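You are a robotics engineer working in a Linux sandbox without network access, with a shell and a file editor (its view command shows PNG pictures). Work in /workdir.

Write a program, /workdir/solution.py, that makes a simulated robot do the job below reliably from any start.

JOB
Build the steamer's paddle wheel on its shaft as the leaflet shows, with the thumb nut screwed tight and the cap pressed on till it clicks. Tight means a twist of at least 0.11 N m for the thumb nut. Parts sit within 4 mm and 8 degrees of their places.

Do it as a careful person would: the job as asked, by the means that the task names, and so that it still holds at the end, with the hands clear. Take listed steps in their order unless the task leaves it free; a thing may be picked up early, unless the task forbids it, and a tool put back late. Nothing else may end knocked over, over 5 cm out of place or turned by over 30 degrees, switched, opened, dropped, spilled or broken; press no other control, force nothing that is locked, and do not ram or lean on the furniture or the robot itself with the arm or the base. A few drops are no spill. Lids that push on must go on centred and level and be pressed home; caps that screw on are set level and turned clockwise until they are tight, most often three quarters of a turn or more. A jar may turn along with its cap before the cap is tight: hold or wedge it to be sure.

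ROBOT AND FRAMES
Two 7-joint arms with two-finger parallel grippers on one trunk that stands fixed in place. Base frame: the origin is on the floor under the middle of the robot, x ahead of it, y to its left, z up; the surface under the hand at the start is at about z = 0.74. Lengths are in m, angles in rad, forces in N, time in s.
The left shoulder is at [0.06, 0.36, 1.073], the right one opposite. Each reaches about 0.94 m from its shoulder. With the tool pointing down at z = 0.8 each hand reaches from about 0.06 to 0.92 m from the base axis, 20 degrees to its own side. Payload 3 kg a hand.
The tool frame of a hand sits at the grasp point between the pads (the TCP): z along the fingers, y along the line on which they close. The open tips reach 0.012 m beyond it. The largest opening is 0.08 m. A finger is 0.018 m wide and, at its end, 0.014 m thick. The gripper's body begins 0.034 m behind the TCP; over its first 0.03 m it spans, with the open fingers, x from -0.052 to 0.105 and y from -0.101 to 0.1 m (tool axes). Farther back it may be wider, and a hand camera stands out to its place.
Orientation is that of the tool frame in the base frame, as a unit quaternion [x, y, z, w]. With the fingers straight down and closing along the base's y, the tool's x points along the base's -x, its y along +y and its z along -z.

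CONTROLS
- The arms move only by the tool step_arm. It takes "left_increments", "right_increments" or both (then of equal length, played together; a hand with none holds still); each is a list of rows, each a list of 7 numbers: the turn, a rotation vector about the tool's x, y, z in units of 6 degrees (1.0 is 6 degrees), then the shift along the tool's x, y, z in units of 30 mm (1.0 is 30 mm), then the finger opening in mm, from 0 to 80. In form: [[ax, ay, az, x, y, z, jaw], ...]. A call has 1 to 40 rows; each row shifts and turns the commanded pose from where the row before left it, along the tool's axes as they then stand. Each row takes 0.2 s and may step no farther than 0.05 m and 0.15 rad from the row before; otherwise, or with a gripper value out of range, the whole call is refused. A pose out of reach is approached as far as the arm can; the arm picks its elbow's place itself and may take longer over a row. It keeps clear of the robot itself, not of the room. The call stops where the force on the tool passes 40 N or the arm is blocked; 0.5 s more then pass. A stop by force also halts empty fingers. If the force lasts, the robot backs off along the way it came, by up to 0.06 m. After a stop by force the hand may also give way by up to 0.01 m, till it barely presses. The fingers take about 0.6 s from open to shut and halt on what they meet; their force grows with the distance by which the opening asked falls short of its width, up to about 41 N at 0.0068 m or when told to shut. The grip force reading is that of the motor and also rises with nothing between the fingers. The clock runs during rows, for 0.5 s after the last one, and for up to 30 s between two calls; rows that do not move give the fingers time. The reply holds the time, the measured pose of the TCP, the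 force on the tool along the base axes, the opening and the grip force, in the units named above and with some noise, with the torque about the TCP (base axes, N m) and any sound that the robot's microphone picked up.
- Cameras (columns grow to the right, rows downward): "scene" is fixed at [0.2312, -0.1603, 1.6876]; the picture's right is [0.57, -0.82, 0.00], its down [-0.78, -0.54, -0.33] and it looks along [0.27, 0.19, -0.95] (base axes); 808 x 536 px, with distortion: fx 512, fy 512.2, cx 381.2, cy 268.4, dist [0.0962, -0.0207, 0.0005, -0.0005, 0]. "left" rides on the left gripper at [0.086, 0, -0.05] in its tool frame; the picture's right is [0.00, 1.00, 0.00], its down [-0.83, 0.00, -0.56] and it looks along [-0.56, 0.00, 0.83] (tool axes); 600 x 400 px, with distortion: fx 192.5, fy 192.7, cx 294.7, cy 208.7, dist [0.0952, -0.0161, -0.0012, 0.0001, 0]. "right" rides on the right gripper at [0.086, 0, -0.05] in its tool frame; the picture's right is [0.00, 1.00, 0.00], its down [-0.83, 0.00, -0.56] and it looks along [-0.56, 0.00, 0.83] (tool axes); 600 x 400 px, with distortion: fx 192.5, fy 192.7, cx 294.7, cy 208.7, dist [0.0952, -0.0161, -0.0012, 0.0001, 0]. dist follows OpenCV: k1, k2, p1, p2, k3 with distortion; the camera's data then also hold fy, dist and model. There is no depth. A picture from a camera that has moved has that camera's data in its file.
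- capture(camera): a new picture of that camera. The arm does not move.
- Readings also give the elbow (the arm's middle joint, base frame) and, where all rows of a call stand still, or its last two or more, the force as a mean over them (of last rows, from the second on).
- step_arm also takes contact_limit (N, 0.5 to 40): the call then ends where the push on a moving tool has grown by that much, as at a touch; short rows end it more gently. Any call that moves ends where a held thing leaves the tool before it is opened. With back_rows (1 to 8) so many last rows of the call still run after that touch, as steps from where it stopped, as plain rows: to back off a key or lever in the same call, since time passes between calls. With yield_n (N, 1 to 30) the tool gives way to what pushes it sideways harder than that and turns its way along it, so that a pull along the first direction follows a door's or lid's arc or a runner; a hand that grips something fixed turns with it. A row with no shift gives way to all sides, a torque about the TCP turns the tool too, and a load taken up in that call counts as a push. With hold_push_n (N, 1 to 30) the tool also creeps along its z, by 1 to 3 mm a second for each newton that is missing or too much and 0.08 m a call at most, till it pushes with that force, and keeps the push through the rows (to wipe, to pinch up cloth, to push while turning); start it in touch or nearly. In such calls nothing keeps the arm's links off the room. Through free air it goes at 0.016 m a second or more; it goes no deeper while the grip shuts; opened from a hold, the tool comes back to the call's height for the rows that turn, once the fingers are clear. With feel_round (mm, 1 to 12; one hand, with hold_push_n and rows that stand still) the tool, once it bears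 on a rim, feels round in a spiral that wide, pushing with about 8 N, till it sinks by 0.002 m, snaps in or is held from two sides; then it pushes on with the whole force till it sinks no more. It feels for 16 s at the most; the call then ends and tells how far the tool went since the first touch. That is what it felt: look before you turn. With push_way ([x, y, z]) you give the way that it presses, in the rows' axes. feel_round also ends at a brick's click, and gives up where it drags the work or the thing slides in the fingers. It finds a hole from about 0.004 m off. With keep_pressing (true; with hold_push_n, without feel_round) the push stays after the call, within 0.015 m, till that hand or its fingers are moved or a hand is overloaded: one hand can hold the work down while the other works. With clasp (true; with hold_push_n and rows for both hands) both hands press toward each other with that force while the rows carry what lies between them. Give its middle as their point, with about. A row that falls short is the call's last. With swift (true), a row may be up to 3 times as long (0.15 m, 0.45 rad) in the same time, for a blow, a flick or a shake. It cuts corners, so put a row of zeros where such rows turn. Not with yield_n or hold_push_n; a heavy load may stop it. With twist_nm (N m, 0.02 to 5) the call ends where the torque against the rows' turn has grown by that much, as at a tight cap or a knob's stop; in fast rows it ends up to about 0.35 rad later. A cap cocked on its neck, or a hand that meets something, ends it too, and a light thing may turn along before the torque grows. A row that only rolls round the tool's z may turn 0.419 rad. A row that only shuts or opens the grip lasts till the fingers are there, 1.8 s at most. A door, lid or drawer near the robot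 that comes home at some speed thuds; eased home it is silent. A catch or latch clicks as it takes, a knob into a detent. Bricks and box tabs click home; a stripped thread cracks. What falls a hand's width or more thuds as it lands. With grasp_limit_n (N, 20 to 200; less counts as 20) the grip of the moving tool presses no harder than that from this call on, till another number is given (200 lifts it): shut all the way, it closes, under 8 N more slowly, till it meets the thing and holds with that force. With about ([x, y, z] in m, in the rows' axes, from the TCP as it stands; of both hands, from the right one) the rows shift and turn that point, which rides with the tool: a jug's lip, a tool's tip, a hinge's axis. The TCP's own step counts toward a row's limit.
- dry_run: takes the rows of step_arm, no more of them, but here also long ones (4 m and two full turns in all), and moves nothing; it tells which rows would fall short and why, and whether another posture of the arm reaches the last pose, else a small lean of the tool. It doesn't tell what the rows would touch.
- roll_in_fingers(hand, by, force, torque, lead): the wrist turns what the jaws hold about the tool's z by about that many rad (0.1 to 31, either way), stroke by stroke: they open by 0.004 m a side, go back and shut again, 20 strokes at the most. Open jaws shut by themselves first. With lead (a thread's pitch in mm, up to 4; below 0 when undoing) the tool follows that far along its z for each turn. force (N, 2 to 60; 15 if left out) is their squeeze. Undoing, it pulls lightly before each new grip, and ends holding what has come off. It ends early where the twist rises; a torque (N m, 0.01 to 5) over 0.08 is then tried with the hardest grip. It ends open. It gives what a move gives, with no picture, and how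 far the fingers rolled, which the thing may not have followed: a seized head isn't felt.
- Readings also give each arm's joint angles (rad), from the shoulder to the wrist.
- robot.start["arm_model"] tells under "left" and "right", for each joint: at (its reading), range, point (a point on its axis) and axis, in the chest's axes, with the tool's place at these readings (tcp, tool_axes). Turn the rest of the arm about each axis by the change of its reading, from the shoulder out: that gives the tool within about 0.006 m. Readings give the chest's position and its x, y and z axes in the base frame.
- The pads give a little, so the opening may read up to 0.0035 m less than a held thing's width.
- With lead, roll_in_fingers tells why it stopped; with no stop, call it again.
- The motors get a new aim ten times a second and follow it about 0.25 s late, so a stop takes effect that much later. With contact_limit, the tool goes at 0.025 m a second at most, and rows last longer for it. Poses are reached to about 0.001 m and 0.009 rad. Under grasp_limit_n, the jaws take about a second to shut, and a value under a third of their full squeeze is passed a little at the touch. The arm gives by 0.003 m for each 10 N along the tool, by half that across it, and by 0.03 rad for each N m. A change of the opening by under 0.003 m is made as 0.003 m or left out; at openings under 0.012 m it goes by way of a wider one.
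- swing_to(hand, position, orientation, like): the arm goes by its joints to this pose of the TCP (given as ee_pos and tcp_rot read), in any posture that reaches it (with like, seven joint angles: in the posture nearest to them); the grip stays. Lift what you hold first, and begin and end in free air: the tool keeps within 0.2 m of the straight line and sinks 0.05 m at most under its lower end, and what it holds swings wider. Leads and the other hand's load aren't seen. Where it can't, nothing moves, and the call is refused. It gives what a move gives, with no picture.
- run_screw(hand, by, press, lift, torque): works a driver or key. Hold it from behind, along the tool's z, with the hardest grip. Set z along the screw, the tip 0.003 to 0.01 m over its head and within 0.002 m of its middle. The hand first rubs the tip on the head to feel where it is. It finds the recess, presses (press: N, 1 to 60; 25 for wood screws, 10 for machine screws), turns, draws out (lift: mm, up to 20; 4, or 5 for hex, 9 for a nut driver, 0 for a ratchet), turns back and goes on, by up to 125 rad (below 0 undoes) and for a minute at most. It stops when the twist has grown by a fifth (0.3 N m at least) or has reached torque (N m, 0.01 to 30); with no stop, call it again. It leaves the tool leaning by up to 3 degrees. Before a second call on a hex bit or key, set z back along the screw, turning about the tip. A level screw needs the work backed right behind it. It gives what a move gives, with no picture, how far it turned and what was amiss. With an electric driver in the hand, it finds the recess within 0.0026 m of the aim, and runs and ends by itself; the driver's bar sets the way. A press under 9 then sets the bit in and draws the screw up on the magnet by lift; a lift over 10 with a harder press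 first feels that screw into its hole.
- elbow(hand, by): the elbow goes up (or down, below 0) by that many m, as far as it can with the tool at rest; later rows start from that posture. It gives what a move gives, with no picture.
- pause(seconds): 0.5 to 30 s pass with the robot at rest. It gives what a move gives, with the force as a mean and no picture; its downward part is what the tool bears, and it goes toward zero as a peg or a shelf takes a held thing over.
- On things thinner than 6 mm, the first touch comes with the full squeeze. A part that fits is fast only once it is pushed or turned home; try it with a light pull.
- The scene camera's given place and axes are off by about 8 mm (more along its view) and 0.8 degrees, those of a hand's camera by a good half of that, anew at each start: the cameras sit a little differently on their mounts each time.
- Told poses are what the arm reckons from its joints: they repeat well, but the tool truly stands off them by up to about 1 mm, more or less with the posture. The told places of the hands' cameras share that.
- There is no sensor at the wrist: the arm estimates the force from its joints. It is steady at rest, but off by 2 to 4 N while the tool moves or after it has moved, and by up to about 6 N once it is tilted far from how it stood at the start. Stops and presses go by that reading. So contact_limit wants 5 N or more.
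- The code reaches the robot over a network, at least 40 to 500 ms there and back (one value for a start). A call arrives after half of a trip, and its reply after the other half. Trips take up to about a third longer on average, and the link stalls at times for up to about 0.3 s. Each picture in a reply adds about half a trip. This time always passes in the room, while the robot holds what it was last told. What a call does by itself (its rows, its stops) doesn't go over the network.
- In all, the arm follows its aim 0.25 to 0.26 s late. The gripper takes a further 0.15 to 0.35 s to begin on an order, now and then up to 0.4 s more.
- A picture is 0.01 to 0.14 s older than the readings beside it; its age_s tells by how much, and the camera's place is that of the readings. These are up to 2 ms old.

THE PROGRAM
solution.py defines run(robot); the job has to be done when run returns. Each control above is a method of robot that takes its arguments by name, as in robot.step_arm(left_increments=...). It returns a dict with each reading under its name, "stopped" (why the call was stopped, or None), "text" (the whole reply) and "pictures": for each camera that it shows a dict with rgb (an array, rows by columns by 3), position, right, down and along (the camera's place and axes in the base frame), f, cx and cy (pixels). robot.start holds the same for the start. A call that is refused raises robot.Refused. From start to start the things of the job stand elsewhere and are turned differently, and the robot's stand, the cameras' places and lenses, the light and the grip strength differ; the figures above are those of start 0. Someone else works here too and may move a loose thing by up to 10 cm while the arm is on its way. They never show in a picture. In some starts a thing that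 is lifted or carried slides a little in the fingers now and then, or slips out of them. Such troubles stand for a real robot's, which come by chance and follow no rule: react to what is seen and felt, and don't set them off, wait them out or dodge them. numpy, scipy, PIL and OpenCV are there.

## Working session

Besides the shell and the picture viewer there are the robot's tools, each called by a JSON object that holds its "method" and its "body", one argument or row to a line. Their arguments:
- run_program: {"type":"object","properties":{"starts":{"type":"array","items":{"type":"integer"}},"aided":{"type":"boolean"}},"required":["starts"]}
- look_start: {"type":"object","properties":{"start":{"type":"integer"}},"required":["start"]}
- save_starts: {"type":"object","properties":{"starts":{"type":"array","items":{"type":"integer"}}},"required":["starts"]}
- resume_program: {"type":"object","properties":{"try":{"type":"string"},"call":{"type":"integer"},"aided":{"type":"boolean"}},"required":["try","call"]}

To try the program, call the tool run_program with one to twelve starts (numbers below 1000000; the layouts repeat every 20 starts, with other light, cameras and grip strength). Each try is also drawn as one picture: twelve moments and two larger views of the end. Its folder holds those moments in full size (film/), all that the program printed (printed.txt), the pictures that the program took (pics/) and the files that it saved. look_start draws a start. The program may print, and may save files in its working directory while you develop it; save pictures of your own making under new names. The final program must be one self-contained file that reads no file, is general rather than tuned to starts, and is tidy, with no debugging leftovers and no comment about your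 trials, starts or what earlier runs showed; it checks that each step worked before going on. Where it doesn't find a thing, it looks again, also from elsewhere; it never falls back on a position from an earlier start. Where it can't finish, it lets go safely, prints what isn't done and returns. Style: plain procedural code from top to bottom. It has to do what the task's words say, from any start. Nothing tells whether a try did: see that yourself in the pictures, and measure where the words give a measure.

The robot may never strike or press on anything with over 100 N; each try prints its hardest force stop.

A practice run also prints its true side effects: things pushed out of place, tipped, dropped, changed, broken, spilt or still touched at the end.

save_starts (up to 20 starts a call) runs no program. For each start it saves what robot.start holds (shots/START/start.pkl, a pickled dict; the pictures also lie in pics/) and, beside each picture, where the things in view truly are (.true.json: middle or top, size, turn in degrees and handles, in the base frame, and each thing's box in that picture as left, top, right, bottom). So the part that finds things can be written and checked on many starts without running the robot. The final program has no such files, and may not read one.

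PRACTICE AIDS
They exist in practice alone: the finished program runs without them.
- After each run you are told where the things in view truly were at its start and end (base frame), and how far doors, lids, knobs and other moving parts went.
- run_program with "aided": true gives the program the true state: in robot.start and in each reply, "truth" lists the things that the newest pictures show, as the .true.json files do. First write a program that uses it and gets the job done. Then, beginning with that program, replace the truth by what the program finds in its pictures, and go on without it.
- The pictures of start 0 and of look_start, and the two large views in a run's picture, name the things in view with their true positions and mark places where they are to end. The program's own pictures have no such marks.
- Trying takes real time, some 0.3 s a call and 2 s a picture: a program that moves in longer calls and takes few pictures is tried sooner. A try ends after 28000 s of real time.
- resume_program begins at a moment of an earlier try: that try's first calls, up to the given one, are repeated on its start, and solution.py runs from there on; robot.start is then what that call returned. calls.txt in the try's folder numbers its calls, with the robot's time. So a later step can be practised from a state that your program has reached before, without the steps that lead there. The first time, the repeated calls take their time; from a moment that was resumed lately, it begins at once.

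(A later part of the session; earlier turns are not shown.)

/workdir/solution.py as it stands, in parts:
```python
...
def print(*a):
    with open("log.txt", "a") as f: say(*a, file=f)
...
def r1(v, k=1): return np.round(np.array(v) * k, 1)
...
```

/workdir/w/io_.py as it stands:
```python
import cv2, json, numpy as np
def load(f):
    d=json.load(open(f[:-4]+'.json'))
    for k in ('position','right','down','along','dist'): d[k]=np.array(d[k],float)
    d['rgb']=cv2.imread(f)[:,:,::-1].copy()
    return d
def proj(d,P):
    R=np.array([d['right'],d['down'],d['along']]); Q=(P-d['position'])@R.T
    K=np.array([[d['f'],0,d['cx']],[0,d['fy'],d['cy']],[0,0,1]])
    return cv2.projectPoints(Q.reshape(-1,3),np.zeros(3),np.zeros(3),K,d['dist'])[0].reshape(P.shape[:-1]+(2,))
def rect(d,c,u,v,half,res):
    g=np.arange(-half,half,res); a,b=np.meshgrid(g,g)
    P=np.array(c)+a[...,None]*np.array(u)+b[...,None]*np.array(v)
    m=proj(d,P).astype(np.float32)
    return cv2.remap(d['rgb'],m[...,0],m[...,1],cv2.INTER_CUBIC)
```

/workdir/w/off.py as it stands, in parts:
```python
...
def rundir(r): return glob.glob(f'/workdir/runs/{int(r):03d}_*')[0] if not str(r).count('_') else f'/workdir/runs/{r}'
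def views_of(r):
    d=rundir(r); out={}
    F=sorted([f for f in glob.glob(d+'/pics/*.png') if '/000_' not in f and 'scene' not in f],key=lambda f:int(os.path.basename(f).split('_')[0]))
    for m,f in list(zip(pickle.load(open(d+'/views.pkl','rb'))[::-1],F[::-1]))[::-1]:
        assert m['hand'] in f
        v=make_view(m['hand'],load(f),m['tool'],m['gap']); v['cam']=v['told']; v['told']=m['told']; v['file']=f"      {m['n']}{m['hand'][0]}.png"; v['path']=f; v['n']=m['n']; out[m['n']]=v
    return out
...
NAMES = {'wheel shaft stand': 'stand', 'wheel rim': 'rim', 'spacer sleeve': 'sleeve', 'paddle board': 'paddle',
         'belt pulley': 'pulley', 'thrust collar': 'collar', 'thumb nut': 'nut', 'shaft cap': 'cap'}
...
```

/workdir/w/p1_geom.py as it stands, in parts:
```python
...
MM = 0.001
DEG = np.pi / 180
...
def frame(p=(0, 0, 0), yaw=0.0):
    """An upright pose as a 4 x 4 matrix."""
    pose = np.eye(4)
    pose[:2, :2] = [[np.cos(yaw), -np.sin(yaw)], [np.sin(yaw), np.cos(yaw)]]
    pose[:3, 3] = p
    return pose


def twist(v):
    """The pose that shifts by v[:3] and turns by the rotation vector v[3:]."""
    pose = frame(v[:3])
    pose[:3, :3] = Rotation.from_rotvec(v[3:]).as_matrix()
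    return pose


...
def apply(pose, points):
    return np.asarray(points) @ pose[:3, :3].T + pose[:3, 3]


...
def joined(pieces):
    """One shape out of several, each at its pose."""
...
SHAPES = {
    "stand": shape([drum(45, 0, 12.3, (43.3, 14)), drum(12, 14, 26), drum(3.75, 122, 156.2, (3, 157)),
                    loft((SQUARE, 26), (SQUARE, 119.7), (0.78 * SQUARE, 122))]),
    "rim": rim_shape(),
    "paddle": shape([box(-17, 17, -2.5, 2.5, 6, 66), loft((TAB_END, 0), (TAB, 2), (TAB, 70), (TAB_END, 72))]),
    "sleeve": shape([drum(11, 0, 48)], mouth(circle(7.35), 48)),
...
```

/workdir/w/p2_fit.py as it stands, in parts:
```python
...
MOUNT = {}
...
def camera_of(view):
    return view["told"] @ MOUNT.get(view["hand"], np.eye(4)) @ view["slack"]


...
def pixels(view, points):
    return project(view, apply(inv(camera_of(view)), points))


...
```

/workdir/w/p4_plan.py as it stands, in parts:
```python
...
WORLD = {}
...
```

{"method": "run_program", "body": {
  "starts": [312,313,314,315,316,317],
  "aided": true
}}

```text
start 312: the program ran to its end; ended at 1375 s after 490 calls; force stops 0; side effects: none; picture: runs/025_start312/film.png
truly, at the start (base frame, m): wheel shaft stand middle [0.638, 0.055, 0.827], turned -90.0 degrees; wheel rim middle [0.432, 0.093, 0.758], turned -173.0 degrees; wheel rim middle [0.462, 0.27, 0.758], turned 163.0 degrees; spacer sleeve middle [0.655, -0.024, 0.773], turned -69.0 degrees; paddle board middle [0.435, -0.126, 0.787], turned -90.0 degrees; paddle board middle [0.495, -0.126, 0.787], turned -90.0 degrees; paddle board middle [0.555, -0.126, 0.787], turned -90.0 degrees; paddle board middle [0.615, -0.126, 0.787], turned -90.0 degrees; paddle board middle [0.435, -0.198, 0.787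], turned -90.0 degrees; paddle board middle [0.495, -0.198, 0.787], turned -90.0 degrees; paddle board middle [0.555, -0.198, 0.787], turned -90.0 degrees; paddle board middle [0.615, -0.198, 0.787], turned -90.0 degrees; belt pulley middle [0.391, -0.024, 0.755], turned 18.0 degrees; thrust collar middle [0.4, -0.127, 0.754], turned 49.0 degrees; thumb nut middle [0.655, 0.141, 0.756], turned -77.0 degrees; shaft cap middle [0.547, -0.037, 0.757], turned -142.0 degrees
truly, at the end (base frame, m): wheel shaft stand middle [0.597, 0.053, 0.827], turned -90.0 degrees; wheel rim middle [0.432, 0.093, 0.758], turned -173.0 degrees; wheel rim middle [0.462, 0.27, 0.758], turned 163.0 degrees; spacer sleeve middle [0.619, 0.335, 0.773], turned -129.0 degrees; paddle board middle [0.435, -0.126, 0.787], turned -90.0 degrees; paddle board middle [0.495, -0.126, 0.787], turned -90.0 degrees; paddle board middle [0.555, -0.126, 0.787], turned -90.0 degrees; paddle board middle [0.493, 0.306, 0.757], turned 24.0 degrees; paddle board middle [0.435, -0.198, 0.787], turned -90.0 degrees; paddle board middle [0.495, -0.198, 0.787], turned -90.0 degrees; paddle board middle [0.555, -0.198, 0.787], turned -90.0 degrees; paddle board middle [0.615, -0.198, 0.787], turned -90.0 degrees; belt pulley middle [0.391, -0.024, 0.755], turned 18.0 degrees; thrust collar middle [0.4, -0.127, 0.754], turned 49.0 degrees; thumb nut middle [0.589, 0.259, 0.762], turned -30.0 degrees; shaft cap middle [0.558, -0.026, 0.757], turned 78.0 degrees
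cap tries 0 fallen False None
STOP nut Unfinished('the nut is nowhere to be seen')
sleeve tries 1 fallen False None
STOP paddle Unfinished('the paddle is nowhere to be seen')

start 313: the program ran to its end; ended at 966 s after 348 calls; force stops 0; side effects: none; picture: runs/025_start313/film.png
truly, at the start (base frame, m): wheel shaft stand middle [0.647, -0.005, 0.827], turned -87.0 degrees; wheel rim middle [0.553, 0.219, 0.758], turned -87.0 degrees; wheel rim middle [0.728, 0.21, 0.758], turned -169.0 degrees; spacer sleeve middle [0.721, 0.024, 0.773], turned 107.0 degrees; paddle board middle [0.561, -0.199, 0.787], turned -87.0 degrees; paddle board middle [0.621, -0.196, 0.787], turned -87.0 degrees; paddle board middle [0.681, -0.193, 0.787], turned -87.0 degrees; paddle board middle [0.741, -0.19, 0.787], turned -87.0 degrees; paddle board middle [0.565, -0.271, 0.787], turned -87.0 degrees; paddle board middle [0.625, -0.268, 0.787], turned -87.0 degrees; paddle board middle [0.684, -0.265, 0.787], turned -87.0 degrees; paddle board middle [0.744, -0.262, 0.787], turned -87.0 degrees; belt pulley middle [0.51, -0.036, 0.755], turned -75.0 degrees; thrust collar middle [0.75, 0.072, 0.754], turned -116.0 degrees; thumb nut middle [0.725, -0.066, 0.756], turned -172.0 degrees; shaft cap middle [0.514, -0.18, 0.757], turned 86.0 degrees
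truly, at the end (base frame, m): wheel shaft stand middle [0.636, 0.006, 0.827], turned -88.0 degrees; wheel rim middle [0.553, 0.219, 0.758], turned -87.0 degrees; wheel rim middle [0.728, 0.21, 0.758], turned -169.0 degrees; spacer sleeve middle [0.734, -0.082, 0.787], turned -28.0 degrees; paddle board middle [0.533, 0.103, 0.766], turned 73.0 degrees; paddle board middle [0.621, -0.196, 0.787], turned -87.0 degrees; paddle board middle [0.681, -0.193, 0.787], turned -87.0 degrees; paddle board middle [0.741, -0.19, 0.787], turned -87.0 degrees; paddle board middle [0.565, -0.271, 0.787], turned -87.0 degrees; paddle board middle [0.625, -0.268, 0.787], turned -87.0 degrees; paddle board middle [0.684, -0.265, 0.787], turned -87.0 degrees; paddle board middle [0.744, -0.262, 0.787], turned -87.0 degrees; belt pulley middle [0.51, -0.036, 0.755], turned -75.0 degrees; thrust collar middle [0.75, 0.072, 0.754], turned -116.0 degrees; thumb nut middle [0.736, -0.082, 0.756], turned 173.0 degrees; shaft cap middle [0.556, 0.087, 0.757], turned -50.0 degrees
STOP cap Unfinished('the cap is nowhere to be seen')
STOP nut Setback('the hand met something on its way down')
STOP sleeve Setback('the hand met something on its way down')
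paddle SETBACK the paddle is not where it was
STOP paddle Refused('it found no way there; nothing moved')

start 314: the program ran to its end; ended at 294 s after 142 calls; force stops 0; side effects: pw paddle3 is still touched; picture: runs/025_start314/film.png
truly, at the start (base frame, m): wheel shaft stand middle [0.579, 0.117, 0.827], turned 172.0 degrees; wheel rim middle [0.519, 0.29, 0.758], turned -93.0 degrees; wheel rim middle [0.663, 0.275, 0.758], turned -83.0 degrees; spacer sleeve middle [0.671, 0.074, 0.773], turned 78.0 degrees; paddle board middle [0.488, -0.127, 0.787], turned -93.0 degrees; paddle board middle [0.548, -0.13, 0.787], turned -93.0 degrees; paddle board middle [0.608, -0.133, 0.787], turned -93.0 degrees; paddle board middle [0.668, -0.135, 0.787], turned -93.0 degrees; paddle board middle [0.485, -0.199, 0.787], turned -93.0 degrees; paddle board middle [0.545, -0.202, 0.787], turned -93.0 degrees; paddle board middle [0.605, -0.205, 0.787], turned -93.0 degrees; paddle board middle [0.665, -0.207, 0.787], turned -93.0 degrees; belt pulley middle [0.456, 0.087, 0.755], turned -109.0 degrees; thrust collar middle [0.571, -0.016, 0.754], turned 98.0 degrees; thumb nut middle [0.477, 0.173, 0.756], turned 6.0 degrees; shaft cap middle [0.446, -0.144, 0.757], turned 18.0 degrees
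truly, at the end (base frame, m): wheel shaft stand middle [0.579, 0.117, 0.827], turned 172.0 degrees; wheel rim middle [0.519, 0.29, 0.758], turned -93.0 degrees; wheel rim middle [0.663, 0.275, 0.758], turned -83.0 degrees; spacer sleeve middle [0.67, -0.032, 0.787], turned 64.0 degrees; paddle board middle [0.501, 0.011, 1.015], turned -141.0 degrees; paddle board middle [0.668, -0.135, 0.787], turned -93.0 degrees; paddle board middle [0.665, -0.207, 0.787], turned -93.0 degrees; belt pulley middle [0.456, 0.087, 0.755], turned -109.0 degrees; thrust collar middle [0.571, -0.016, 0.754], turned 98.0 degrees; thumb nut middle [0.672, -0.027, 0.756], turned 19.0 degrees; paddle wheel work board middle [0.577, 0.059, 0.751], turned -93.0 degrees; paddle wheel leaflet middle [0.876, 0.109, 0.873], turned -95.0 degrees
STOP cap Unfinished('there is no room to take the cap')
STOP nut Setback('the hand met something on its way down')
STOP sleeve Setback('the hand met something on its way down')
paddle tries 1 fallen True right

start 315: the program ran to its end; ended at 1494 s after 636 calls; force stops 0; side effects: none; picture: runs/025_start315/film.png
truly, at the start (base frame, m): wheel shaft stand middle [0.602, 0.049, 0.827], turned 95.0 degrees; wheel rim middle [0.499, 0.306, 0.758], turned -91.0 degrees; wheel rim middle [0.667, 0.32, 0.758], turned -21.0 degrees; spacer sleeve middle [0.708, 0.114, 0.773], turned -9.0 degrees; paddle board middle [0.481, -0.111, 0.787], turned -91.0 degrees; paddle board middle [0.541, -0.112, 0.787], turned -91.0 degrees; paddle board middle [0.601, -0.113, 0.787], turned -91.0 degrees; paddle board middle [0.661, -0.114, 0.787], turned -91.0 degrees; paddle board middle [0.48, -0.183, 0.787], turned -91.0 degrees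; paddle board middle [0.54, -0.184, 0.787], turned -91.0 degrees; paddle board middle [0.6, -0.185, 0.787], turned -91.0 degrees; paddle board middle [0.66, -0.186, 0.787], turned -91.0 degrees; belt pulley middle [0.448, 0.128, 0.755], turned 40.0 degrees; thrust collar middle [0.472, 0.061, 0.754], turned -171.0 degrees; thumb nut middle [0.506, 0.14, 0.756], turned 98.0 degrees; shaft cap middle [0.7, -0.132, 0.757], turned 44.0 degrees
truly, at the end (base frame, m): wheel shaft stand middle [0.645, 0.008, 0.827], turned 95.0 degrees; wheel rim middle [0.499, 0.306, 0.758], turned -91.0 degrees; wheel rim middle [0.667, 0.32, 0.758], turned -21.0 degrees; spacer sleeve middle [0.563, 0.168, 0.773], turned 140.0 degrees; paddle board middle [0.481, -0.111, 0.787], turned -91.0 degrees; paddle board middle [0.523, -0.011, 0.766], turned 113.0 degrees; paddle board middle [0.601, -0.113, 0.787], turned -91.0 degrees; paddle board middle [0.661, -0.114, 0.787], turned -91.0 degrees; paddle board middle [0.48, -0.183, 0.787], turned -91.0 degrees; paddle board middle [0.54, -0.184, 0.787], turned -91.0 degrees; paddle board middle [0.6, -0.185, 0.787], turned -91.0 degrees; paddle board middle [0.66, -0.186, 0.787], turned -91.0 degrees; belt pulley middle [0.448, 0.128, 0.755], turned 40.0 degrees; thrust collar middle [0.472, 0.061, 0.754], turned -171.0 degrees; thumb nut middle [0.591, 0.157, 0.762], turned -30.0 degrees; shaft cap middle [0.7, -0.132, 0.757], turned 44.0 degrees
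STOP cap Unfinished('there is no room to take the cap')
STOP nut Unfinished('the nut is nowhere to be seen')
sleeve SETBACK the fingers did not come round the sleeve
sleeve tries 2 fallen False None
paddle SETBACK the fingers did not come round the paddle
paddle SETBACK the fingers did not come round the paddle
paddle SETBACK the fingers did not come round the paddle
paddle tries 2 fallen True None

start 316: the program ran to its end; ended at 1021 s after 381 calls; force stops 0; side effects: pw paddle2 is still touched; picture: runs/025_start316/film.png
truly, at the start (base frame, m): wheel shaft stand middle [0.67, 0.075, 0.827], turned -91.0 degrees; wheel rim middle [0.589, 0.303, 0.758], turned -91.0 degrees; wheel rim middle [0.733, 0.294, 0.758], turned -81.0 degrees; spacer sleeve middle [0.595, 0.093, 0.773], turned -113.0 degrees; paddle board middle [0.573, -0.114, 0.787], turned -91.0 degrees; paddle board middle [0.633, -0.115, 0.787], turned -91.0 degrees; paddle board middle [0.693, -0.116, 0.787], turned -91.0 degrees; paddle board middle [0.753, -0.116, 0.787], turned -91.0 degrees; paddle board middle [0.572, -0.186, 0.787], turned -91.0 degrees; paddle board middle [0.632, -0.187, 0.787], turned -91.0 degrees; paddle board middle [0.692, -0.188, 0.787], turned -91.0 degrees; paddle board middle [0.752, -0.188, 0.787], turned -91.0 degrees; belt pulley middle [0.57, 0.166, 0.755], turned -11.0 degrees; thrust collar middle [0.794, 0.002, 0.754], turned -11.0 degrees; thumb nut middle [0.703, -0.005, 0.756], turned -150.0 degrees; shaft cap middle [0.795, -0.065, 0.757], turned -101.0 degrees
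truly, at the end (base frame, m): wheel shaft stand middle [0.682, 0.102, 0.827], turned -91.0 degrees; wheel rim middle [0.589, 0.303, 0.758], turned -91.0 degrees; wheel rim middle [0.733, 0.294, 0.758], turned -81.0 degrees; spacer sleeve middle [0.581, -0.037, 0.773], turned 5.0 degrees; paddle board middle [0.573, -0.114, 0.787], turned -91.0 degrees; paddle board middle [0.501, 0.024, 1.022], turned -49.0 degrees; paddle board middle [0.693, -0.116, 0.787], turned -91.0 degrees; paddle board middle [0.753, -0.116, 0.787], turned -91.0 degrees; paddle board middle [0.572, -0.186, 0.787], turned -91.0 degrees; paddle board middle [0.632, -0.187, 0.787], turned -91.0 degrees; paddle board middle [0.692, -0.188, 0.787], turned -91.0 degrees; paddle board middle [0.752, -0.188, 0.787], turned -91.0 degrees; belt pulley middle [0.57, 0.166, 0.755], turned -11.0 degrees; thrust collar middle [0.794, 0.002, 0.754], turned -11.0 degrees; thumb nut middle [0.582, 0.046, 0.762], turned 90.0 degrees; shaft cap middle [0.795, -0.065, 0.757], turned -101.0 degrees
STOP cap Unfinished('there is no room to take the cap')
STOP nut Unfinished('the nut is nowhere to be seen')
sleeve tries 0 fallen False None
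paddle SETBACK the paddle is not where it was
paddle tries 2 fallen True right

start 317: the program ran to its end; ended at 1428 s after 474 calls; force stops 0; side effects: pw sleeve on the floor; picture: runs/025_start317/film.png
truly, at the start (base frame, m): wheel shaft stand middle [0.528, -0.017, 0.827], turned 171.0 degrees; wheel rim middle [0.441, 0.242, 0.758], turned -90.0 degrees; wheel rim middle [0.585, 0.233, 0.758], turned -80.0 degrees; spacer sleeve middle [0.652, 0.129, 0.773], turned -18.0 degrees; paddle board middle [0.428, -0.176, 0.787], turned -90.0 degrees; paddle board middle [0.488, -0.176, 0.787], turned -90.0 degrees; paddle board middle [0.548, -0.177, 0.787], turned -90.0 degrees; paddle board middle [0.608, -0.177, 0.787], turned -90.0 degrees; paddle board middle [0.427, -0.248, 0.787], turned -90.0 degrees; paddle board middle [0.487, -0.248, 0.787], turned -90.0 degrees; paddle board middle [0.547, -0.249, 0.787], turned -90.0 degrees; paddle board middle [0.607, -0.249, 0.787], turned -90.0 degrees; belt pulley middle [0.429, -0.06, 0.755], turned 34.0 degrees; thrust collar middle [0.618, 0.06, 0.754], turned 172.0 degrees; thumb nut middle [0.645, -0.064, 0.756], turned 171.0 degrees; shaft cap middle [0.653, 0.019, 0.757], turned -100.0 degrees
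truly, at the end (base frame, m): wheel shaft stand middle [0.528, -0.017, 0.827], turned 171.0 degrees; wheel rim middle [0.441, 0.242, 0.758], turned -90.0 degrees; wheel rim middle [0.585, 0.233, 0.758], turned -80.0 degrees; spacer sleeve middle [0.233, 0.392, 0.011], turned 23.0 degrees; paddle board middle [0.428, -0.176, 0.787], turned -90.0 degrees; paddle board middle [0.488, -0.176, 0.787], turned -90.0 degrees; paddle board middle [0.548, -0.177, 0.787], turned -90.0 degrees; paddle board middle [0.384, 0.083, 0.751], turned -90.0 degrees; paddle board middle [0.427, -0.248, 0.787], turned -90.0 degrees; paddle board middle [0.487, -0.248, 0.787], turned -90.0 degrees; paddle board middle [0.547, -0.249, 0.787], turned -90.0 degrees; paddle board middle [0.607, -0.249, 0.787], turned -90.0 degrees; belt pulley middle [0.429, -0.06, 0.755], turned 34.0 degrees; thrust collar middle [0.618, 0.06, 0.754], turned 172.0 degrees; thumb nut middle [0.513, 0.042, 0.762], turned -30.0 degrees; shaft cap middle [0.372, 0.113, 0.757], turned 124.0 degrees
STOP cap Unfinished('the cap is nowhere to be seen')
STOP nut Unfinished('the nut is nowhere to be seen')
STOP sleeve Unfinished('the sleeve is nowhere to be seen')
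STOP paddle Refused('it found no way there; nothing moved')
```

```bash
cd /workdir/runs; for s in 312 313 314 315 316 317; do echo == $s; grep -h "hunted\|meet\|set down\|held\|dropped\|SETBACK\|STOP\|grasp" 025_start$s/log.txt | sed 's/  */ /g; s/\[ /[/g' | cut -c1-150; done
```

```text
== 312
 grasp cap left 3.3 False 16 [547. -37.3 766.7 -9.4 -16.3 -59.5]
dropped cap
 hunted cap [557.1 -24.9 759. ] [557.9 -25.6 758.1] 0.2 [56.1 100. ] truth off [0.1 -0.4 -1.1] tilt 0
 grasp nut left 0.4 False 26 [655.2 140.7 766. -0. 0. -0. ]
dropped nut
 hunted nut [600.6 260.1 759. ] [596.1 255.9 760.9] 68.2 [12.9 38.3] truth off [-4.1 2.1 1.1] tilt 90
 hunted nut [593.5 260. 765.1] [593.1 260. 764.9] 154.2 [13.5 42.8] truth off [-1.1 -2. -2.9] tilt 90
 hunted nut [592.9 259.4 764.7] [593.1 259.6 764.9] 157.3 [14.4 47. ] truth off [-1.1 -1.6 -2.9] tilt 90
 hunted nut [592.9 259.5 764.6] [592.9 259.7 765. ] 159.6 [13.4 45.8] truth off [-0.9 -1.7 -3. ] tilt 90
 hunted nut [593. 259.7 764.9] [593.1 259.6 765.5] 159.1 [13.8 45.2] truth off [-1.1 -1.6 -3.5] tilt 90
 hunted nut [592.9 259.6 764.8] [593.2 259.2 764.7] 158.3 [14.1 45.8] truth off [-1.2 -1.2 -2.7] tilt 90
 hunted nut [593.1 259.4 765.1] [593.1 259.2 765.5] 158.3 [13.6 48.4] truth off [-1.1 -1.2 -3.5] tilt 90
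STOP Unfinished('the nut is nowhere to be seen')
 grasp sleeve left 0.1 False 22 [655. -24.2 798. 0. -0. -90. ]
dropped sleeve
 hunted sleeve [525.6 -60.9 759. ] [516.9 -48.1 761.4] 89.9 [42. 99.9] truth off [0.1 0.1 -1.4] tilt 90
 hunted cap [558.6 -24.9 759. ] [557.9 -25.8 757.9] 0.5 [48. 96.2] truth off [0.1 -0.2 -0.9] tilt 0
 grasp sleeve left 30.6 True 22 [509.7 -35.4 774.1 -10.5 -18. -59.8]
 set down sleeve -70.0 -60.0 -12.4
 hunted sleeve [618.6 333.6 759. ] [618.9 334.6 774.5] 0.2 [42.6 94.3] truth off [0.1 0.4 -1.5] tilt 0
 hunted cap [558.6 -24.9 759. ] [557.9 -25.7 758. ] 0.2 [47.3 97. ] truth off [0.1 -0.3 -1. ] tilt 0
 grasp paddle left 2.1 False 5 [615. -126.5 815. -14.1 -14.1 -89.2]
dropped paddle
 hunted paddle [349. -237.7 798.3] [359.9 -208.4 783. ] 94.8 [12.7 63.6] truth off [75.1 10.4 4. ] tilt 0
 hunted paddle [493.2 305.8 758.4] [493.5 305.6 759.5] 90.0 [27.9 79.2] truth off [-0.5 0.4 -2.5] tilt 90
 hunted paddle [493.5 305.7 759.4] [493.4 305.7 759.4] 89.5 [27. 79.4] truth off [-0.4 0.3 -2.4] tilt 90
 hunted paddle [493.5 305.7 759.5] [493.6 305.7 759.6] 89.9 [28.1 78.4] truth off [-0.6 0.3 -2.6] tilt 90
 hunted paddle [493.5 305.7 759.4] [493.5 305.8 759.5] 89.9 [28. 77.3] truth off [-0.5 0.2 -2.5] tilt 90
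 hunted paddle [493.5 305.7 759.4] [493.5 305.8 759.9] 89.8 [26.3 77.1] truth off [-0.5 0.2 -2.9] tilt 90
 hunted paddle [493.5 305.7 759.5] [493.4 305.7 759.5] 90.1 [27.5 77.2] truth off [-0.4 0.3 -2.5] tilt 90
STOP Unfinished('the paddle is nowhere to be seen')
== 313
 grasp cap left 4.6 False 16 [514.4 -180.4 766.7 -2.4 -17.9 -14.9]
dropped cap
 hunted cap [554.3 87.2 759. ] [556.7 86.7 757.4] 166.8 [42.9 57.7] truth off [-0.7 0.3 -0.4] tilt 90
 hunted cap [654.8 -34.3 759. ] [652.9 -29.1 757.4] 87.4 [12.3 99.2] truth off [-96.9 116.1 -0.4] tilt 90
 hunted cap [641.3 51.2 759. ] [634.6 46.1 753. ] 104.8 [12.2 64.8] truth off [-78.6 40.9 4. ] tilt 90
 hunted cap [557. 86.3 756.3] [556.8 86.7 756. ] 167.2 [44.3 58.3] truth off [-0.8 0.3 1. ] tilt 90
 hunted cap [556.9 86.5 756.2] [556.3 87.2 759.7] 13.1 [39.5 56.4] truth off [-0.3 -0.2 -2.7] tilt 90
 hunted cap [556.9 86.5 756.3] [556.8 86.9 755.9] 165.3 [42.9 56.6] truth off [-0.8 0.1 1.1] tilt 90
 hunted cap [556.9 86.5 756.2] [556.5 86.7 756.8] 165.9 [41.8 55.3] truth off [-0.5 0.3 0.2] tilt 90
STOP Unfinished('the cap is nowhere to be seen')
 grasp nut right 0.5 False 26 [725.5 -66.5 766. 0. -0. 135. ]
STOP Setback('the hand met something on its way down')
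 set down nut 0.3 0.3 -12.8
 grasp sleeve right 0.4 False 22 [721. 23.6 798. -0. -0. 165. ]
STOP Setback('the hand met something on its way down')
 set down sleeve -0.1 -0.1 -13.1
 grasp paddle left 2.1 False 5 [561.4 -199.4 815.2 -13.7 -14.4 -86.5]
dropped paddle
 hunted paddle [737.4 -72. 782.1] [745.4 -85.5 809.7] 159.9 [34.3 47.8] truth off [-9.4 10.5 18.3] tilt 90
 hunted paddle [731.4 -89.3 803.1] [736.9 -75.1 815.8] 90.3 [48. 67.5] truth off [-0.9 0.1 12.2] tilt 90
 hunted paddle [740.1 -79.6 798. ] [737.1 -75.6 818.2] 89.9 [47.1 70.4] truth off [-1.1 0.6 9.8] tilt 90
 grasp paddle left 15.7 True 5 [752.5 -59.7 831.5 3.2 -8.8 -138.2]
SETBACK the paddle is not where it was
 hunted paddle [736.6 -71.7 803.1] [736.1 -75.2 828.5] 89.9 [50.3 96.7] truth off [-0.1 0.2 -0.5] tilt 90
 grasp paddle left 16.0 True 5 [717.9 -91.3 841.8 3.6 -9.4 41.5]
 meet 0.9 [-4.8 -8.8 -0.1] [0.9 5. -8.6]
STOP Refused('it found no way there; nothing moved')
 set down paddle -79.8 -60.0 -11.6
== 314
STOP Unfinished('there is no room to take the cap')
 grasp nut left 0.2 False 26 [476.9 172.7 766. 0. -0. -75. ]
STOP Setback('the hand met something on its way down')
 set down nut 0.0 0.0 -12.4
 grasp sleeve left 0.0 False 22 [671.6 73.9 798. -0. -0. -75. ]
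STOP Setback('the hand met something on its way down')
 set down sleeve 0.0 0.0 -13.5
 grasp paddle left 2.1 False 5 [608.3 -132.7 814.7 -14.5 -13.9 -91.7]
dropped paddle
 hunted paddle [655.3 15.4 766.7] [655.1 14.7 766.2] 90.0 [45.9 84. ] truth off [-0.1 0.3 -0.2] tilt 90
 grasp paddle left 14.6 True 5 [651.4 -4.6 779.5 -7. 8.4 78.9]
 meet 0.6 [-7.4 -5.3 -4.1] [2.9 5. -8.2]
 TRUTH #135 paddle held at [501. 11. 1015.] off [-1.1 -0.8 -0.8] tilt 161
held [20.2 -0.2 60.6 -28.4 0.3 -177.6] [500.7 10.8 1016.5] [([488.0, -127.0, 787.0], -93.0, 0), ([548.0, -130.0, 787.0], -93.0, 0), ([501.0, 11.0, 101
== 315
STOP Unfinished('there is no room to take the cap')
 grasp nut left 0.2 False 26 [506.5 140.4 766. 0. 0. -15. ]
dropped nut
 hunted nut [568.2 163.7 759. ] [566.9 170.6 770.1] 77.1 [14.7 42.2] truth off [3.1 -2.6 -8.1] tilt 90
 hunted nut [393.7 -193. 791.3] [366.3 -176.4 771. ] 74.9 [13.9 48.3] truth off [203.7 344.4 -9. ] tilt 90
 hunted nut [571.9 169.7 760.5] [569.4 171.1 759.2] 46.2 [15. 43.7] truth off [0.6 -3.1 2.8] tilt 90
 hunted nut [573.1 85.6 879. ] [552.7 101.4 887.4] 76.1 [11.3 50.7] truth off [17.3 66.6 -125.4] tilt 90
 hunted nut [570.3 171.8 761.2] [570.3 171. 760.7] 32.4 [13. 44.9] truth off [-0.3 -3. 1.3] tilt 90
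 hunted nut [570.8 172. 762.6] [568.4 170.6 765.2] 66.4 [17. 38.6] truth off [1.6 -2.6 -3.2] tilt 90
 hunted nut [569.7 170.9 759. ] [570.1 171.5 760.8] 39.6 [12.3 43. ] truth off [-0.1 -3.5 1.2] tilt 90
STOP Unfinished('the nut is nowhere to be seen')
 grasp sleeve left 0.1 False 22 [708.1 113.2 798. 0. -0. -90. ]
dropped sleeve
 hunted sleeve [577.2 144.2 759. ] [570.5 130.6 762.8] 91.5 [37.8 92.2] truth off [-0.5 -0.6 -2.8] tilt 90
 grasp sleeve left 24.5 True 22 [578. 142.7 775.9 -19.6 -10.9 -120.5]
SETBACK the fingers did not come round the sleeve
 hunted sleeve [698.7 -131.8 759. ] [700.5 -121.3 776.9] 155.4 [12.4 41.7] truth off [-130.5 251.3 -16.9] tilt 90
 hunted sleeve [398.7 387.2 759. ] [428.3 363.6 753.9] 92.7 [10.7 48.3] truth off [141.7 -233.6 6.1] tilt 90
 hunted sleeve [577.2 141.2 759. ] [570.2 130.4 761.8] 91.8 [40.3 88.2] truth off [-0.2 -0.4 -1.8] tilt 90
 grasp sleeve right 23.1 True 22 [562.4 117.6 774.1 11.1 -19.9 57.6]
 set down sleeve -70.2 -60.0 -11.8
 hunted sleeve [563.7 168.2 759. ] [562.8 167.7 774.8] 0.1 [43.2 93.7] truth off [0.2 0.3 -1.8] tilt 0
 grasp paddle left 2.1 False 5 [541.2 -113. 815.1 -14.2 -14.1 -89.9]
dropped paddle
 hunted paddle [524.5 -18.5 767. ] [524.6 -19.3 766.8] 89.9 [50.1 87.2] truth off [-0.6 0.3 -0.8] tilt 90
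 hunted sleeve [563.7 169.7 759. ] [562.7 167.9 774.6] 0.2 [42.4 90.7] truth off [0.3 0.1 -1.6] tilt 0
 grasp paddle left 15.4 True 5 [521.5 -2.2 779.6 13.6 17. -78.6]
 meet 1.0 [-7.3 -6.6 1.5] [1.6 5.8 -8. ]
 TRUTH #420 paddle held at [502. -17. 1083.] off [-1.4 -1.4 0.7] tilt 153
SETBACK the fingers did not come round the paddle
 set down paddle -110.1 -60.0 -10.6
 hunted paddle [523.6 -17.9 761.6] [524.3 -18.9 767.1] 89.7 [50.1 91.7] truth off [-0.3 0.9 -1.1] tilt 90
 hunted sleeve [563.7 169.7 759. ] [562.5 167.9 774.7] 0.2 [43.7 92.9] truth off [0.5 0.1 -1.7] tilt 0
 grasp paddle left 16.0 True 5 [524.3 -36.3 779.7 -15.6 15.4 89.1]
 meet 1.2 [-5.2 -8.4 -1.1] [2.8 6.5 -7.1]
 TRUTH #498 paddle held at [494. -17. 1082.] off [-0.6 -0.5 0.5] tilt 153
SETBACK the fingers did not come round the paddle
 set down paddle -110.1 -60.0 -10.5
 hunted paddle [523.4 -18.7 766.9] [523.8 -18.7 766.8] 90.0 [53.3 94.7] truth off [-0.8 -0.3 -0.8] tilt 90
 hunted sleeve [563.7 168.2 759. ] [562.7 167.9 774.5] 0.1 [43.3 92.6] truth off [0.3 0.1 -1.5] tilt 0
 grasp paddle left 18.5 True 5 [523.7 -1.3 779.5 16. 15.4 -89. ]
 meet 1.4 [-1.1 -9.9 0.8] [-1.2 5.7 -8.1]
 TRUTH #576 paddle held at [506. -12. 1084.] off [-0.1 -1.3 0.7] tilt 20
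SETBACK the fingers did not come round the paddle
 set down paddle -110.1 -60.0 -10.6
 hunted paddle [523.2 -10.9 766.5] [523.8 -11.4 767.2] 89.9 [49.7 93.5] truth off [-0.8 0.4 -1.2] tilt 90
 hunted sleeve [563.7 171.2 759. ] [562.6 167.9 774.8] 0.1 [43.2 92.5] truth off [0.4 0.1 -1.8] tilt 0
== 316
STOP Unfinished('there is no room to take the cap')
 grasp nut left 0.1 False 26 [703. -4.9 766. -0. 0. -120. ]
dropped nut
 hunted nut [573.7 -12.6 759. ] [580.2 -6.2 761.1] 169.8 [21.6 44.3] truth off [1.8 1.2 0.9] tilt 90
 hunted nut [580.2 -6.1 762.7] [579.9 -7.5 758.1] 39.0 [20.3 46.3] truth off [2.1 2.5 3.9] tilt 90
 hunted nut [580.6 -6.2 760.8] [580.7 -4.8 762.6] 169.4 [20.6 47.4] truth off [1.3 -0.2 -0.6] tilt 90
 hunted nut [581. -4.7 761.5] [579.3 -6.6 761. ] 33.5 [21.1 50.2] truth off [2.7 1.6 1. ] tilt 90
 hunted nut [580.3 -4.6 762.7] [580. -4.6 761.9] 162.4 [19.3 47.1] truth off [2. -0.4 0.1] tilt 90
 hunted nut [580.8 -4.7 761.6] [580.3 -4.4 762.7] 158.8 [21. 50.9] truth off [1.7 -0.6 -0.7] tilt 90
 hunted nut [580.3 -4.5 762. ] [580.3 -4.4 761.7] 169.5 [22.4 43.6] truth off [1.7 -0.6 0.3] tilt 90
STOP Unfinished('the nut is nowhere to be seen')
 grasp sleeve left 0.4 False 22 [595. 93.4 798. 0. 0. -15. ]
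dropped sleeve
 hunted sleeve [581.2 -36.6 759. ] [581.5 -36.6 774.7] 0.0 [46.2 96.4] truth off [-0.5 -0.4 -1.7] tilt 0
 grasp paddle left 2.1 False 5 [632.9 -115.4 815. -14.2 -14.1 -89.7]
dropped paddle
 hunted paddle [490.2 -158.1 796.3] [468.9 -137.9 817.5] 91.7 [27.3 67.1] truth off [104.1 23.9 -30.5] tilt 0
 hunted paddle [712. -33.1 752.6] [711.8 -33.1 752.4] 90.0 [36.7 92.3] truth off [0.2 0.1 -1.4] tilt 90
 hunted sleeve [581.2 -36.6 759. ] [581.4 -36.7 774.8] 0.1 [45.8 96.9] truth off [-0.4 -0.3 -1.8] tilt 0
 grasp paddle left 19.3 True 34 [730.3 -17.2 765.7 -12.3 -4.1 -138.7]
SETBACK the paddle is not where it was
 hunted paddle [631.5 18.9 752.1] [631.9 18.9 751.8] 89.2 [39.5 89.6] truth off [0.1 0.1 -0.8] tilt 90
 hunted sleeve [581.2 -35.1 759. ] [581.4 -36.7 774.6] 0.1 [47.2 96.8] truth off [-0.4 -0.3 -1.6] tilt 0
 grasp paddle left 17.7 True 34 [616.7 6.8 765.3 -0.5 11.4 36.4]
 meet 0.5 [-8. -2.9 -5.2] [2.1 4.2 -8.8]
 TRUTH #374 paddle held at [501. 24. 1022.] off [-0.4 0.7 -0.6] tilt 139
held [19.6 0.1 61.1 -0.1 18.3 -0.1] [501.6 22.9 1023. ] [([573.0, -114.0, 787.0], -91.0, 0), ([501.0, 24.0, 1022.0], -49.0, 139), ([693.0, -116.0, 787
== 317
 grasp cap left 0.7 False 16 [653.5 18.6 764.5 0. -0. -30. ]
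dropped cap
 hunted cap [411.1 65.2 759. ] [411.6 66.1 757.3] 170.7 [48.1 67.9] truth off [0.4 -0.1 -0.3] tilt 90
 hunted cap [537.1 27.7 759. ] [532. 22. 758.6] 120.8 [13.9 78.6] truth off [-120. 44. -1.6] tilt 90
 hunted cap [658.6 143.2 759. ] [653.3 135.8 766.5] 172.8 [14.9 59.3] truth off [-241.3 -69.8 -9.5] tilt 90
 hunted cap [411.7 65.9 756.5] [412. 65.8 756.7] 169.4 [46.7 67.2] truth off [0. 0.2 0.3] tilt 90
 hunted cap [412. 65.5 756.3] [412.2 65.9 756.8] 170.1 [48. 64.9] truth off [-0.2 0.1 0.2] tilt 90
 hunted cap [412.2 65.5 756.4] [412.3 65.6 756.9] 171.7 [46. 66.4] truth off [-0.3 0.4 0.1] tilt 90
 hunted cap [412.1 65.6 756.5] [411.9 65.9 756.9] 171.7 [48.8 63.8] truth off [0.1 0.1 0.1] tilt 90
STOP Unfinished('the cap is nowhere to be seen')
 grasp nut left 0.8 False 26 [645.4 -64.5 766. 0. -0. 15. ]
dropped nut
 hunted nut [432.1 101.2 759. ] [435.3 82.8 758.9] 98.8 [18.3 45.9] truth off [-4.3 6.2 3.1] tilt 90
 hunted nut [429.1 77.2 759. ] [436. 85.1 761.2] 86.6 [17.2 43.2] truth off [-5. 3.9 0.8] tilt 90
 hunted nut [435.1 83. 759.7] [435.5 83.3 758. ] 85.3 [16. 45.4] truth off [-4.5 5.7 4. ] tilt 90
 hunted nut [435.9 84.1 759.9] [435.2 82.4 762.4] 87.0 [18.8 39.2] truth off [-4.2 6.6 -0.4] tilt 90
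 hunted nut [437. 86.4 760.4] [437.3 86.2 758.5] 90.1 [18.7 43.8] truth off [-6.3 2.8 3.5] tilt 90
 hunted nut [436.7 86.2 761.8] [436.9 86.3 760.8] 87.8 [18. 43.7] truth off [-5.9 2.7 1.2] tilt 90
 hunted nut [436.7 86.7 760.2] [437.2 86.3 759. ] 89.3 [18.2 44.4] truth off [-6.2 2.7 3. ] tilt 90
STOP Unfinished('the nut is nowhere to be seen')
 grasp sleeve left 0.1 False 22 [653.1 128.7 798. 0. 0. -45. ]
dropped sleeve
 hunted sleeve [411.1 71.2 759. ] [415.5 76. 779.1] 157.8 [15.1 36.5] truth off [-182.5 316. -768.1] tilt 90
 hunted sleeve [348.1 320.2 759. ] [368.8 298.9 757.1] 92.6 [12.7 51.7] truth off [-135.8 93.1 -746.1] tilt 90
 hunted sleeve [403.6 18.7 759. ] [411.7 47.5 766.6] 116.7 [11.7 30.2] truth off [-178.7 344.5 -755.6] tilt 90
 hunted sleeve [706.9 -106.7 792.4] [714. -104.3 770.6] 102.6 [17.2 65.3] truth off [-481. 496.3 -759.6] tilt 90
 hunted sleeve [345.9 -279.9 793.9] [366.9 -273.6 760. ] 99.3 [12.1 62.9] truth off [-133.9 665.6 -749. ] tilt 90
 hunted sleeve [425.6 75.5 758. ] [416.7 77.4 779.3] 154.2 [15.8 39.8] truth off [-183.7 314.6 -768.3] tilt 90
 hunted sleeve [712.3 -103.4 763.9] [719.5 -97.6 772.3] 154.0 [18.8 63.3] truth off [-486.5 489.6 -761.3] tilt 90
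STOP Unfinished('the sleeve is nowhere to be seen')
 grasp paddle left 2.1 False 5 [608.3 -177.5 815.1 -14.1 -14.1 -89.3]
dropped paddle
 hunted paddle [418.5 58.5 751.8] [418.9 58.8 751.6] 89.8 [35.4 86.9] truth off [-0.9 0.2 -0.6] tilt 90
 grasp paddle left 14.4 True 34 [410.9 38.3 765.2 2.1 1.7 67.2]
 meet 0.6 [-7.3 -5.5 -4.1] [2.3 3.7 -9. ]
STOP Refused('it found no way there; nothing moved')
 set down paddle -90.0 -60.0 -13.4
```

```bash
cd /workdir/w; cat > t59.py <<'EOF'
from off import *
def hunts(r):
    V=views_of(r)
    for b in pickle.load(open(rundir(r)+'/hunts.pkl','rb')):
        kind,guess,ns,world,mount,truth=pickle.loads(b); WORLD.update(world); MOUNT.update(mount); SHAPES['wheel']=joined(WORLD['built'])
        own=[t for t in truth or [] if NAMES.get(t['name'])==kind]
        yield kind,guess,[V[n] for n in ns],min(own,key=lambda t:np.linalg.norm(t['centre']-guess)) if own else None
def crop(v,c,half=26,k=5):
    u=pixels(v,np.array(c,float)).round().astype(int); im=np.pad(v['rgb'],((60,60),(60,60),(0,0)))[u[1]+60-half:u[1]+60+half,u[0]+60-half:u[0]+60+half]
    return cv2.resize(im,None,fx=k,fy=k,interpolation=cv2.INTER_CUBIC)
if __name__=='__main__':
    rows=[]
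    for r,kind in (('025_start312','nut'),('025_start316','nut'),('025_start317','nut'),('025_start315','nut'),('025_start313','cap'),('025_start317','cap')):
        k,g,vs,t=[h for h in hunts(r) if h[0]==kind and np.linalg.norm(h[3]['centre']-h[1])<.012][-1]
        rows.append(np.hstack([crop(v,t['centre'],26,4) for v in vs])); print(t)
    cv2.imwrite('a.png',np.vstack([np.hstack(rows[i:i+2]) for i in (0,2,4)])[...,::-1])
EOF
python3 t59.py | cut -c1-260
```

```text
{'name': 'thumb nut', 'centre': [0.592, 0.258, 0.762], 'size': [0.026, 0.026, 0.014], 'yaw': -30.0, 'tilt': 90, 'foot_top_z': [0.747, 0.778]}
{'name': 'thumb nut', 'centre': [0.582, -0.005, 0.762], 'size': [0.026, 0.026, 0.014], 'yaw': 90.0, 'tilt': 90, 'foot_top_z': [0.745, 0.78]}
{'name': 'thumb nut', 'centre': [0.431, 0.089, 0.762], 'size': [0.026, 0.026, 0.014], 'yaw': -30.0, 'tilt': 90, 'foot_top_z': [0.745, 0.779]}
{'name': 'thumb nut', 'centre': [0.57, 0.168, 0.762], 'size': [0.026, 0.026, 0.014], 'yaw': 150.0, 'tilt': 90, 'foot_top_z': [0.745, 0.779]}
{'name': 'shaft cap', 'centre': [0.556, 0.087, 0.757], 'size': [0.016, 0.016, 0.016], 'yaw': -50.0, 'tilt': 90, 'foot_top_z': [0.748, 0.766]}
{'name': 'shaft cap', 'centre': [0.412, 0.066, 0.757], 'size': [0.016, 0.016, 0.016], 'yaw': 133.0, 'tilt': 90, 'foot_top_z': [0.746, 0.768]}
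```

View /workdir/w/a.png

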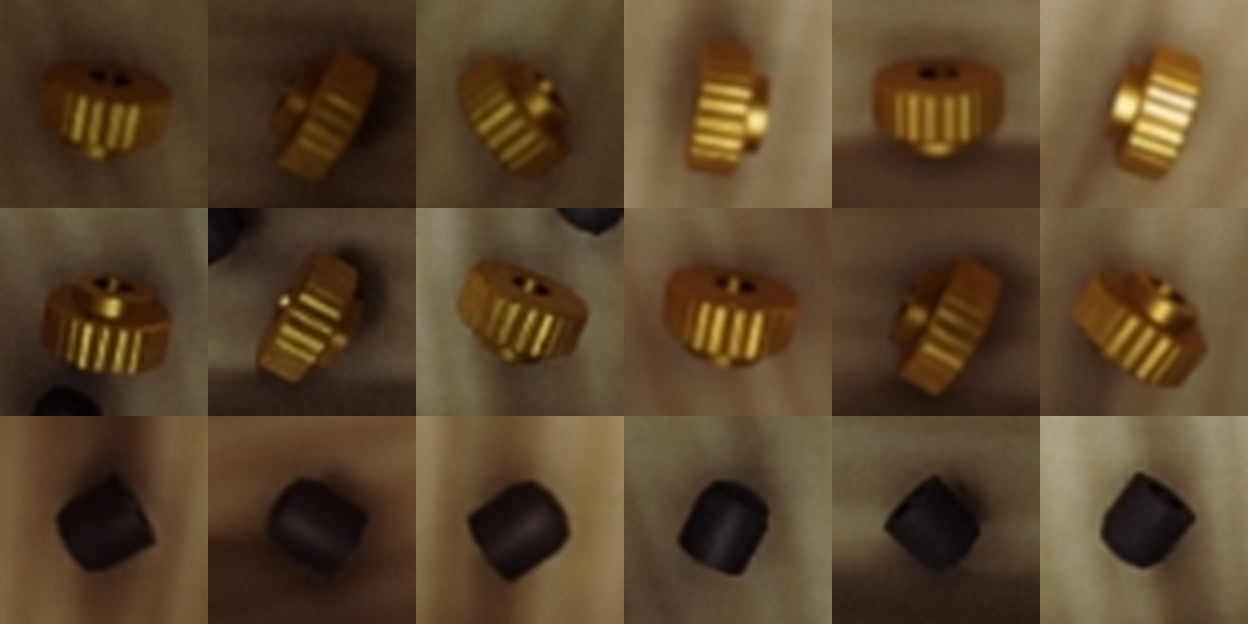

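```bash
cd /workdir/w; cat > t60.py <<'EOF'
from t59 import *
from scipy.optimize import minimize
# fit a profile of revolution by colour silhouette
def prof_pts(prof):
    a=np.arange(48)*np.pi/24
    return [np.vstack([np.c_[r*np.cos(a),r*np.sin(a),np.full(48,z)] for r,z in s])*MM for s in prof]
K=6
def prep(v,c,kind):
    u=pixels(v,np.array(c,float)).round().astype(int); im=v['rgb'][u[1]-26:u[1]+26,u[0]-26:u[0]+26].astype(np.float32)+2
    f=np.log(im[...,2]/im[...,:2].mean(2)) if kind=='nut' else im.mean(2)
    ring=np.ones((52,52),bool); ring[5:-5,5:-5]=0; bg=np.median(f[ring]) if kind=='nut' else np.percentile(f[ring],35); fg=np.median(f[22:30,22:30])
    m=np.clip((f-bg)/(fg-bg),0,1); m=np.clip((m-.5)*2+.5,0,1)
    return u-26,cv2.resize(m,None,fx=K,fy=K,interpolation=cv2.INTER_CUBIC)
def render(v,o,pose,prof):
    im=np.zeros((52*K,52*K),np.uint8)
    for P in prof_pts(prof):
        uv=(pixels(v,apply(pose,P))-o+.5)*K-.5; cv2.fillConvexPoly(im,cv2.convexHull((uv*16).round().astype(np.int32)),255,cv2.LINE_AA,4)
    return im/255.
def posef(q,h): return frame(q[:3]*MM,q[3]*DEG)@twist([0,0,0,0,(90+q[4])*DEG,0])@frame((0,0,-h/2*MM))
kind=sys.argv[1]
mk={'nut':lambda p:[[(p[0],0),(p[0],p[1])],[(p[2],p[1]),(p[2],13.2),(p[2]-.8,14)]],'cap':lambda p:[[(p[0],0),(p[0],p[1]),(p[2],p[3]),(p[4],16)]]}[kind]
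p=np.array({'nut':[6.5,4.5,13],'cap':[8,12,6.5,14.5,3.5]}[kind]); H={'nut':14,'cap':16}[kind]; C=[]
for r in ('025_start312','025_start316','025_start317','025_start315') if kind=='nut' else ('025_start313','025_start317'):
    k,g,vs,t=[h for h in hunts(r) if h[0]==kind and np.linalg.norm(h[3]['centre']-h[1])<.012][-1]
    vs=[dict(v,told=camera_of(v),hand='x') for v in vs]; pr=[prep(v,t['centre'],kind) for v in vs]
    cost=lambda q,p,vs=vs,pr=pr:sum(np.abs(render(v,o,posef(q,H),mk(p))-m).mean() for v,(o,m) in zip(vs,pr))
    q=min((np.r_[np.array(t['centre'])*1000,y,0] for y in range(0,360,10)),key=lambda q:cost(q,p)); C.append([q,cost,vs,pr,t])
for it in range(3):
    for c in C: c[0]=c[0]+minimize(lambda d:c[1](c[0]+d*[1,1,1,4,4],p),np.zeros(5),method='Nelder-Mead',options=dict(initial_simplex=np.vstack([np.zeros(5),np.eye(5)]),maxfev=150)).x*[1,1,1,4,4]
    p=p+minimize(lambda d:sum(c[1](c[0],p+d) for c in C),p*0,method='Nelder-Mead',options=dict(initial_simplex=np.vstack([p*0,np.eye(len(p))*.7]),maxfev=120)).x; print(r1(p))
rows=[]
for q,cost,vs,pr,t in C:
    print(r1(q),t['centre'],t['yaw']); row=[]
    for v,(o,m) in zip(vs,pr):
        im=cv2.resize(v['rgb'][o[1]:o[1]+52,o[0]:o[0]+52],None,fx=K,fy=K,interpolation=cv2.INTER_CUBIC); im=np.clip(im*1.6,0,255).astype(np.uint8)
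        cv2.drawContours(im,cv2.findContours((render(v,o,posef(q,H),mk(p))>.5).astype(np.uint8),cv2.RETR_EXTERNAL,cv2.CHAIN_APPROX_NONE)[0],-1,(0,255,255),1); row.append(im[26:-26,26:-26])
    rows.append(np.hstack(row))
cv2.imwrite(f'{kind}.png',np.vstack(rows[:2])[...,::-1]); pickle.dump([(posef(c[0],H)) for c in C],open(f'{kind}_poses.pkl','wb'))
EOF
python3 t60.py nut > o1.txt 2>&1 & python3 t60.py cap; wait; cat o1.txt; python3 -c "
import cv2,numpy as np; cv2.imwrite('a.png',np.hstack([cv2.imread('nut.png'),cv2.imread('cap.png')]))"
```

```text
[ 8.3 12.2  6.7 14.6  3.3]
[ 8.5 12.2  6.9 14.5  3.4]
[ 8.5 12.2  6.9 14.5  3.4]
[556.1  86.9 761.1 223.3  -9.8] [0.556, 0.087, 0.757] -50.0
[412.   66.7 758.7  45.4  -3.5] [0.412, 0.066, 0.757] 133.0
[ 7.1  4.6 12.5]
[ 7.3  4.5 12.5]
[ 7.3  4.5 12.5]
[591.9 258.3 765.3  58.    0.9] [0.592, 0.258, 0.762] -30.0
[581.9  -5.2 765.3 180.8   7.1] [0.582, -0.005, 0.762] 90.0
[431.6  88.7 765.3 239.9   2.1] [0.431, 0.089, 0.762] -30.0
[570.1 168.5 764.6  60.8  -0.7] [0.57, 0.168, 0.762] 150.0
```

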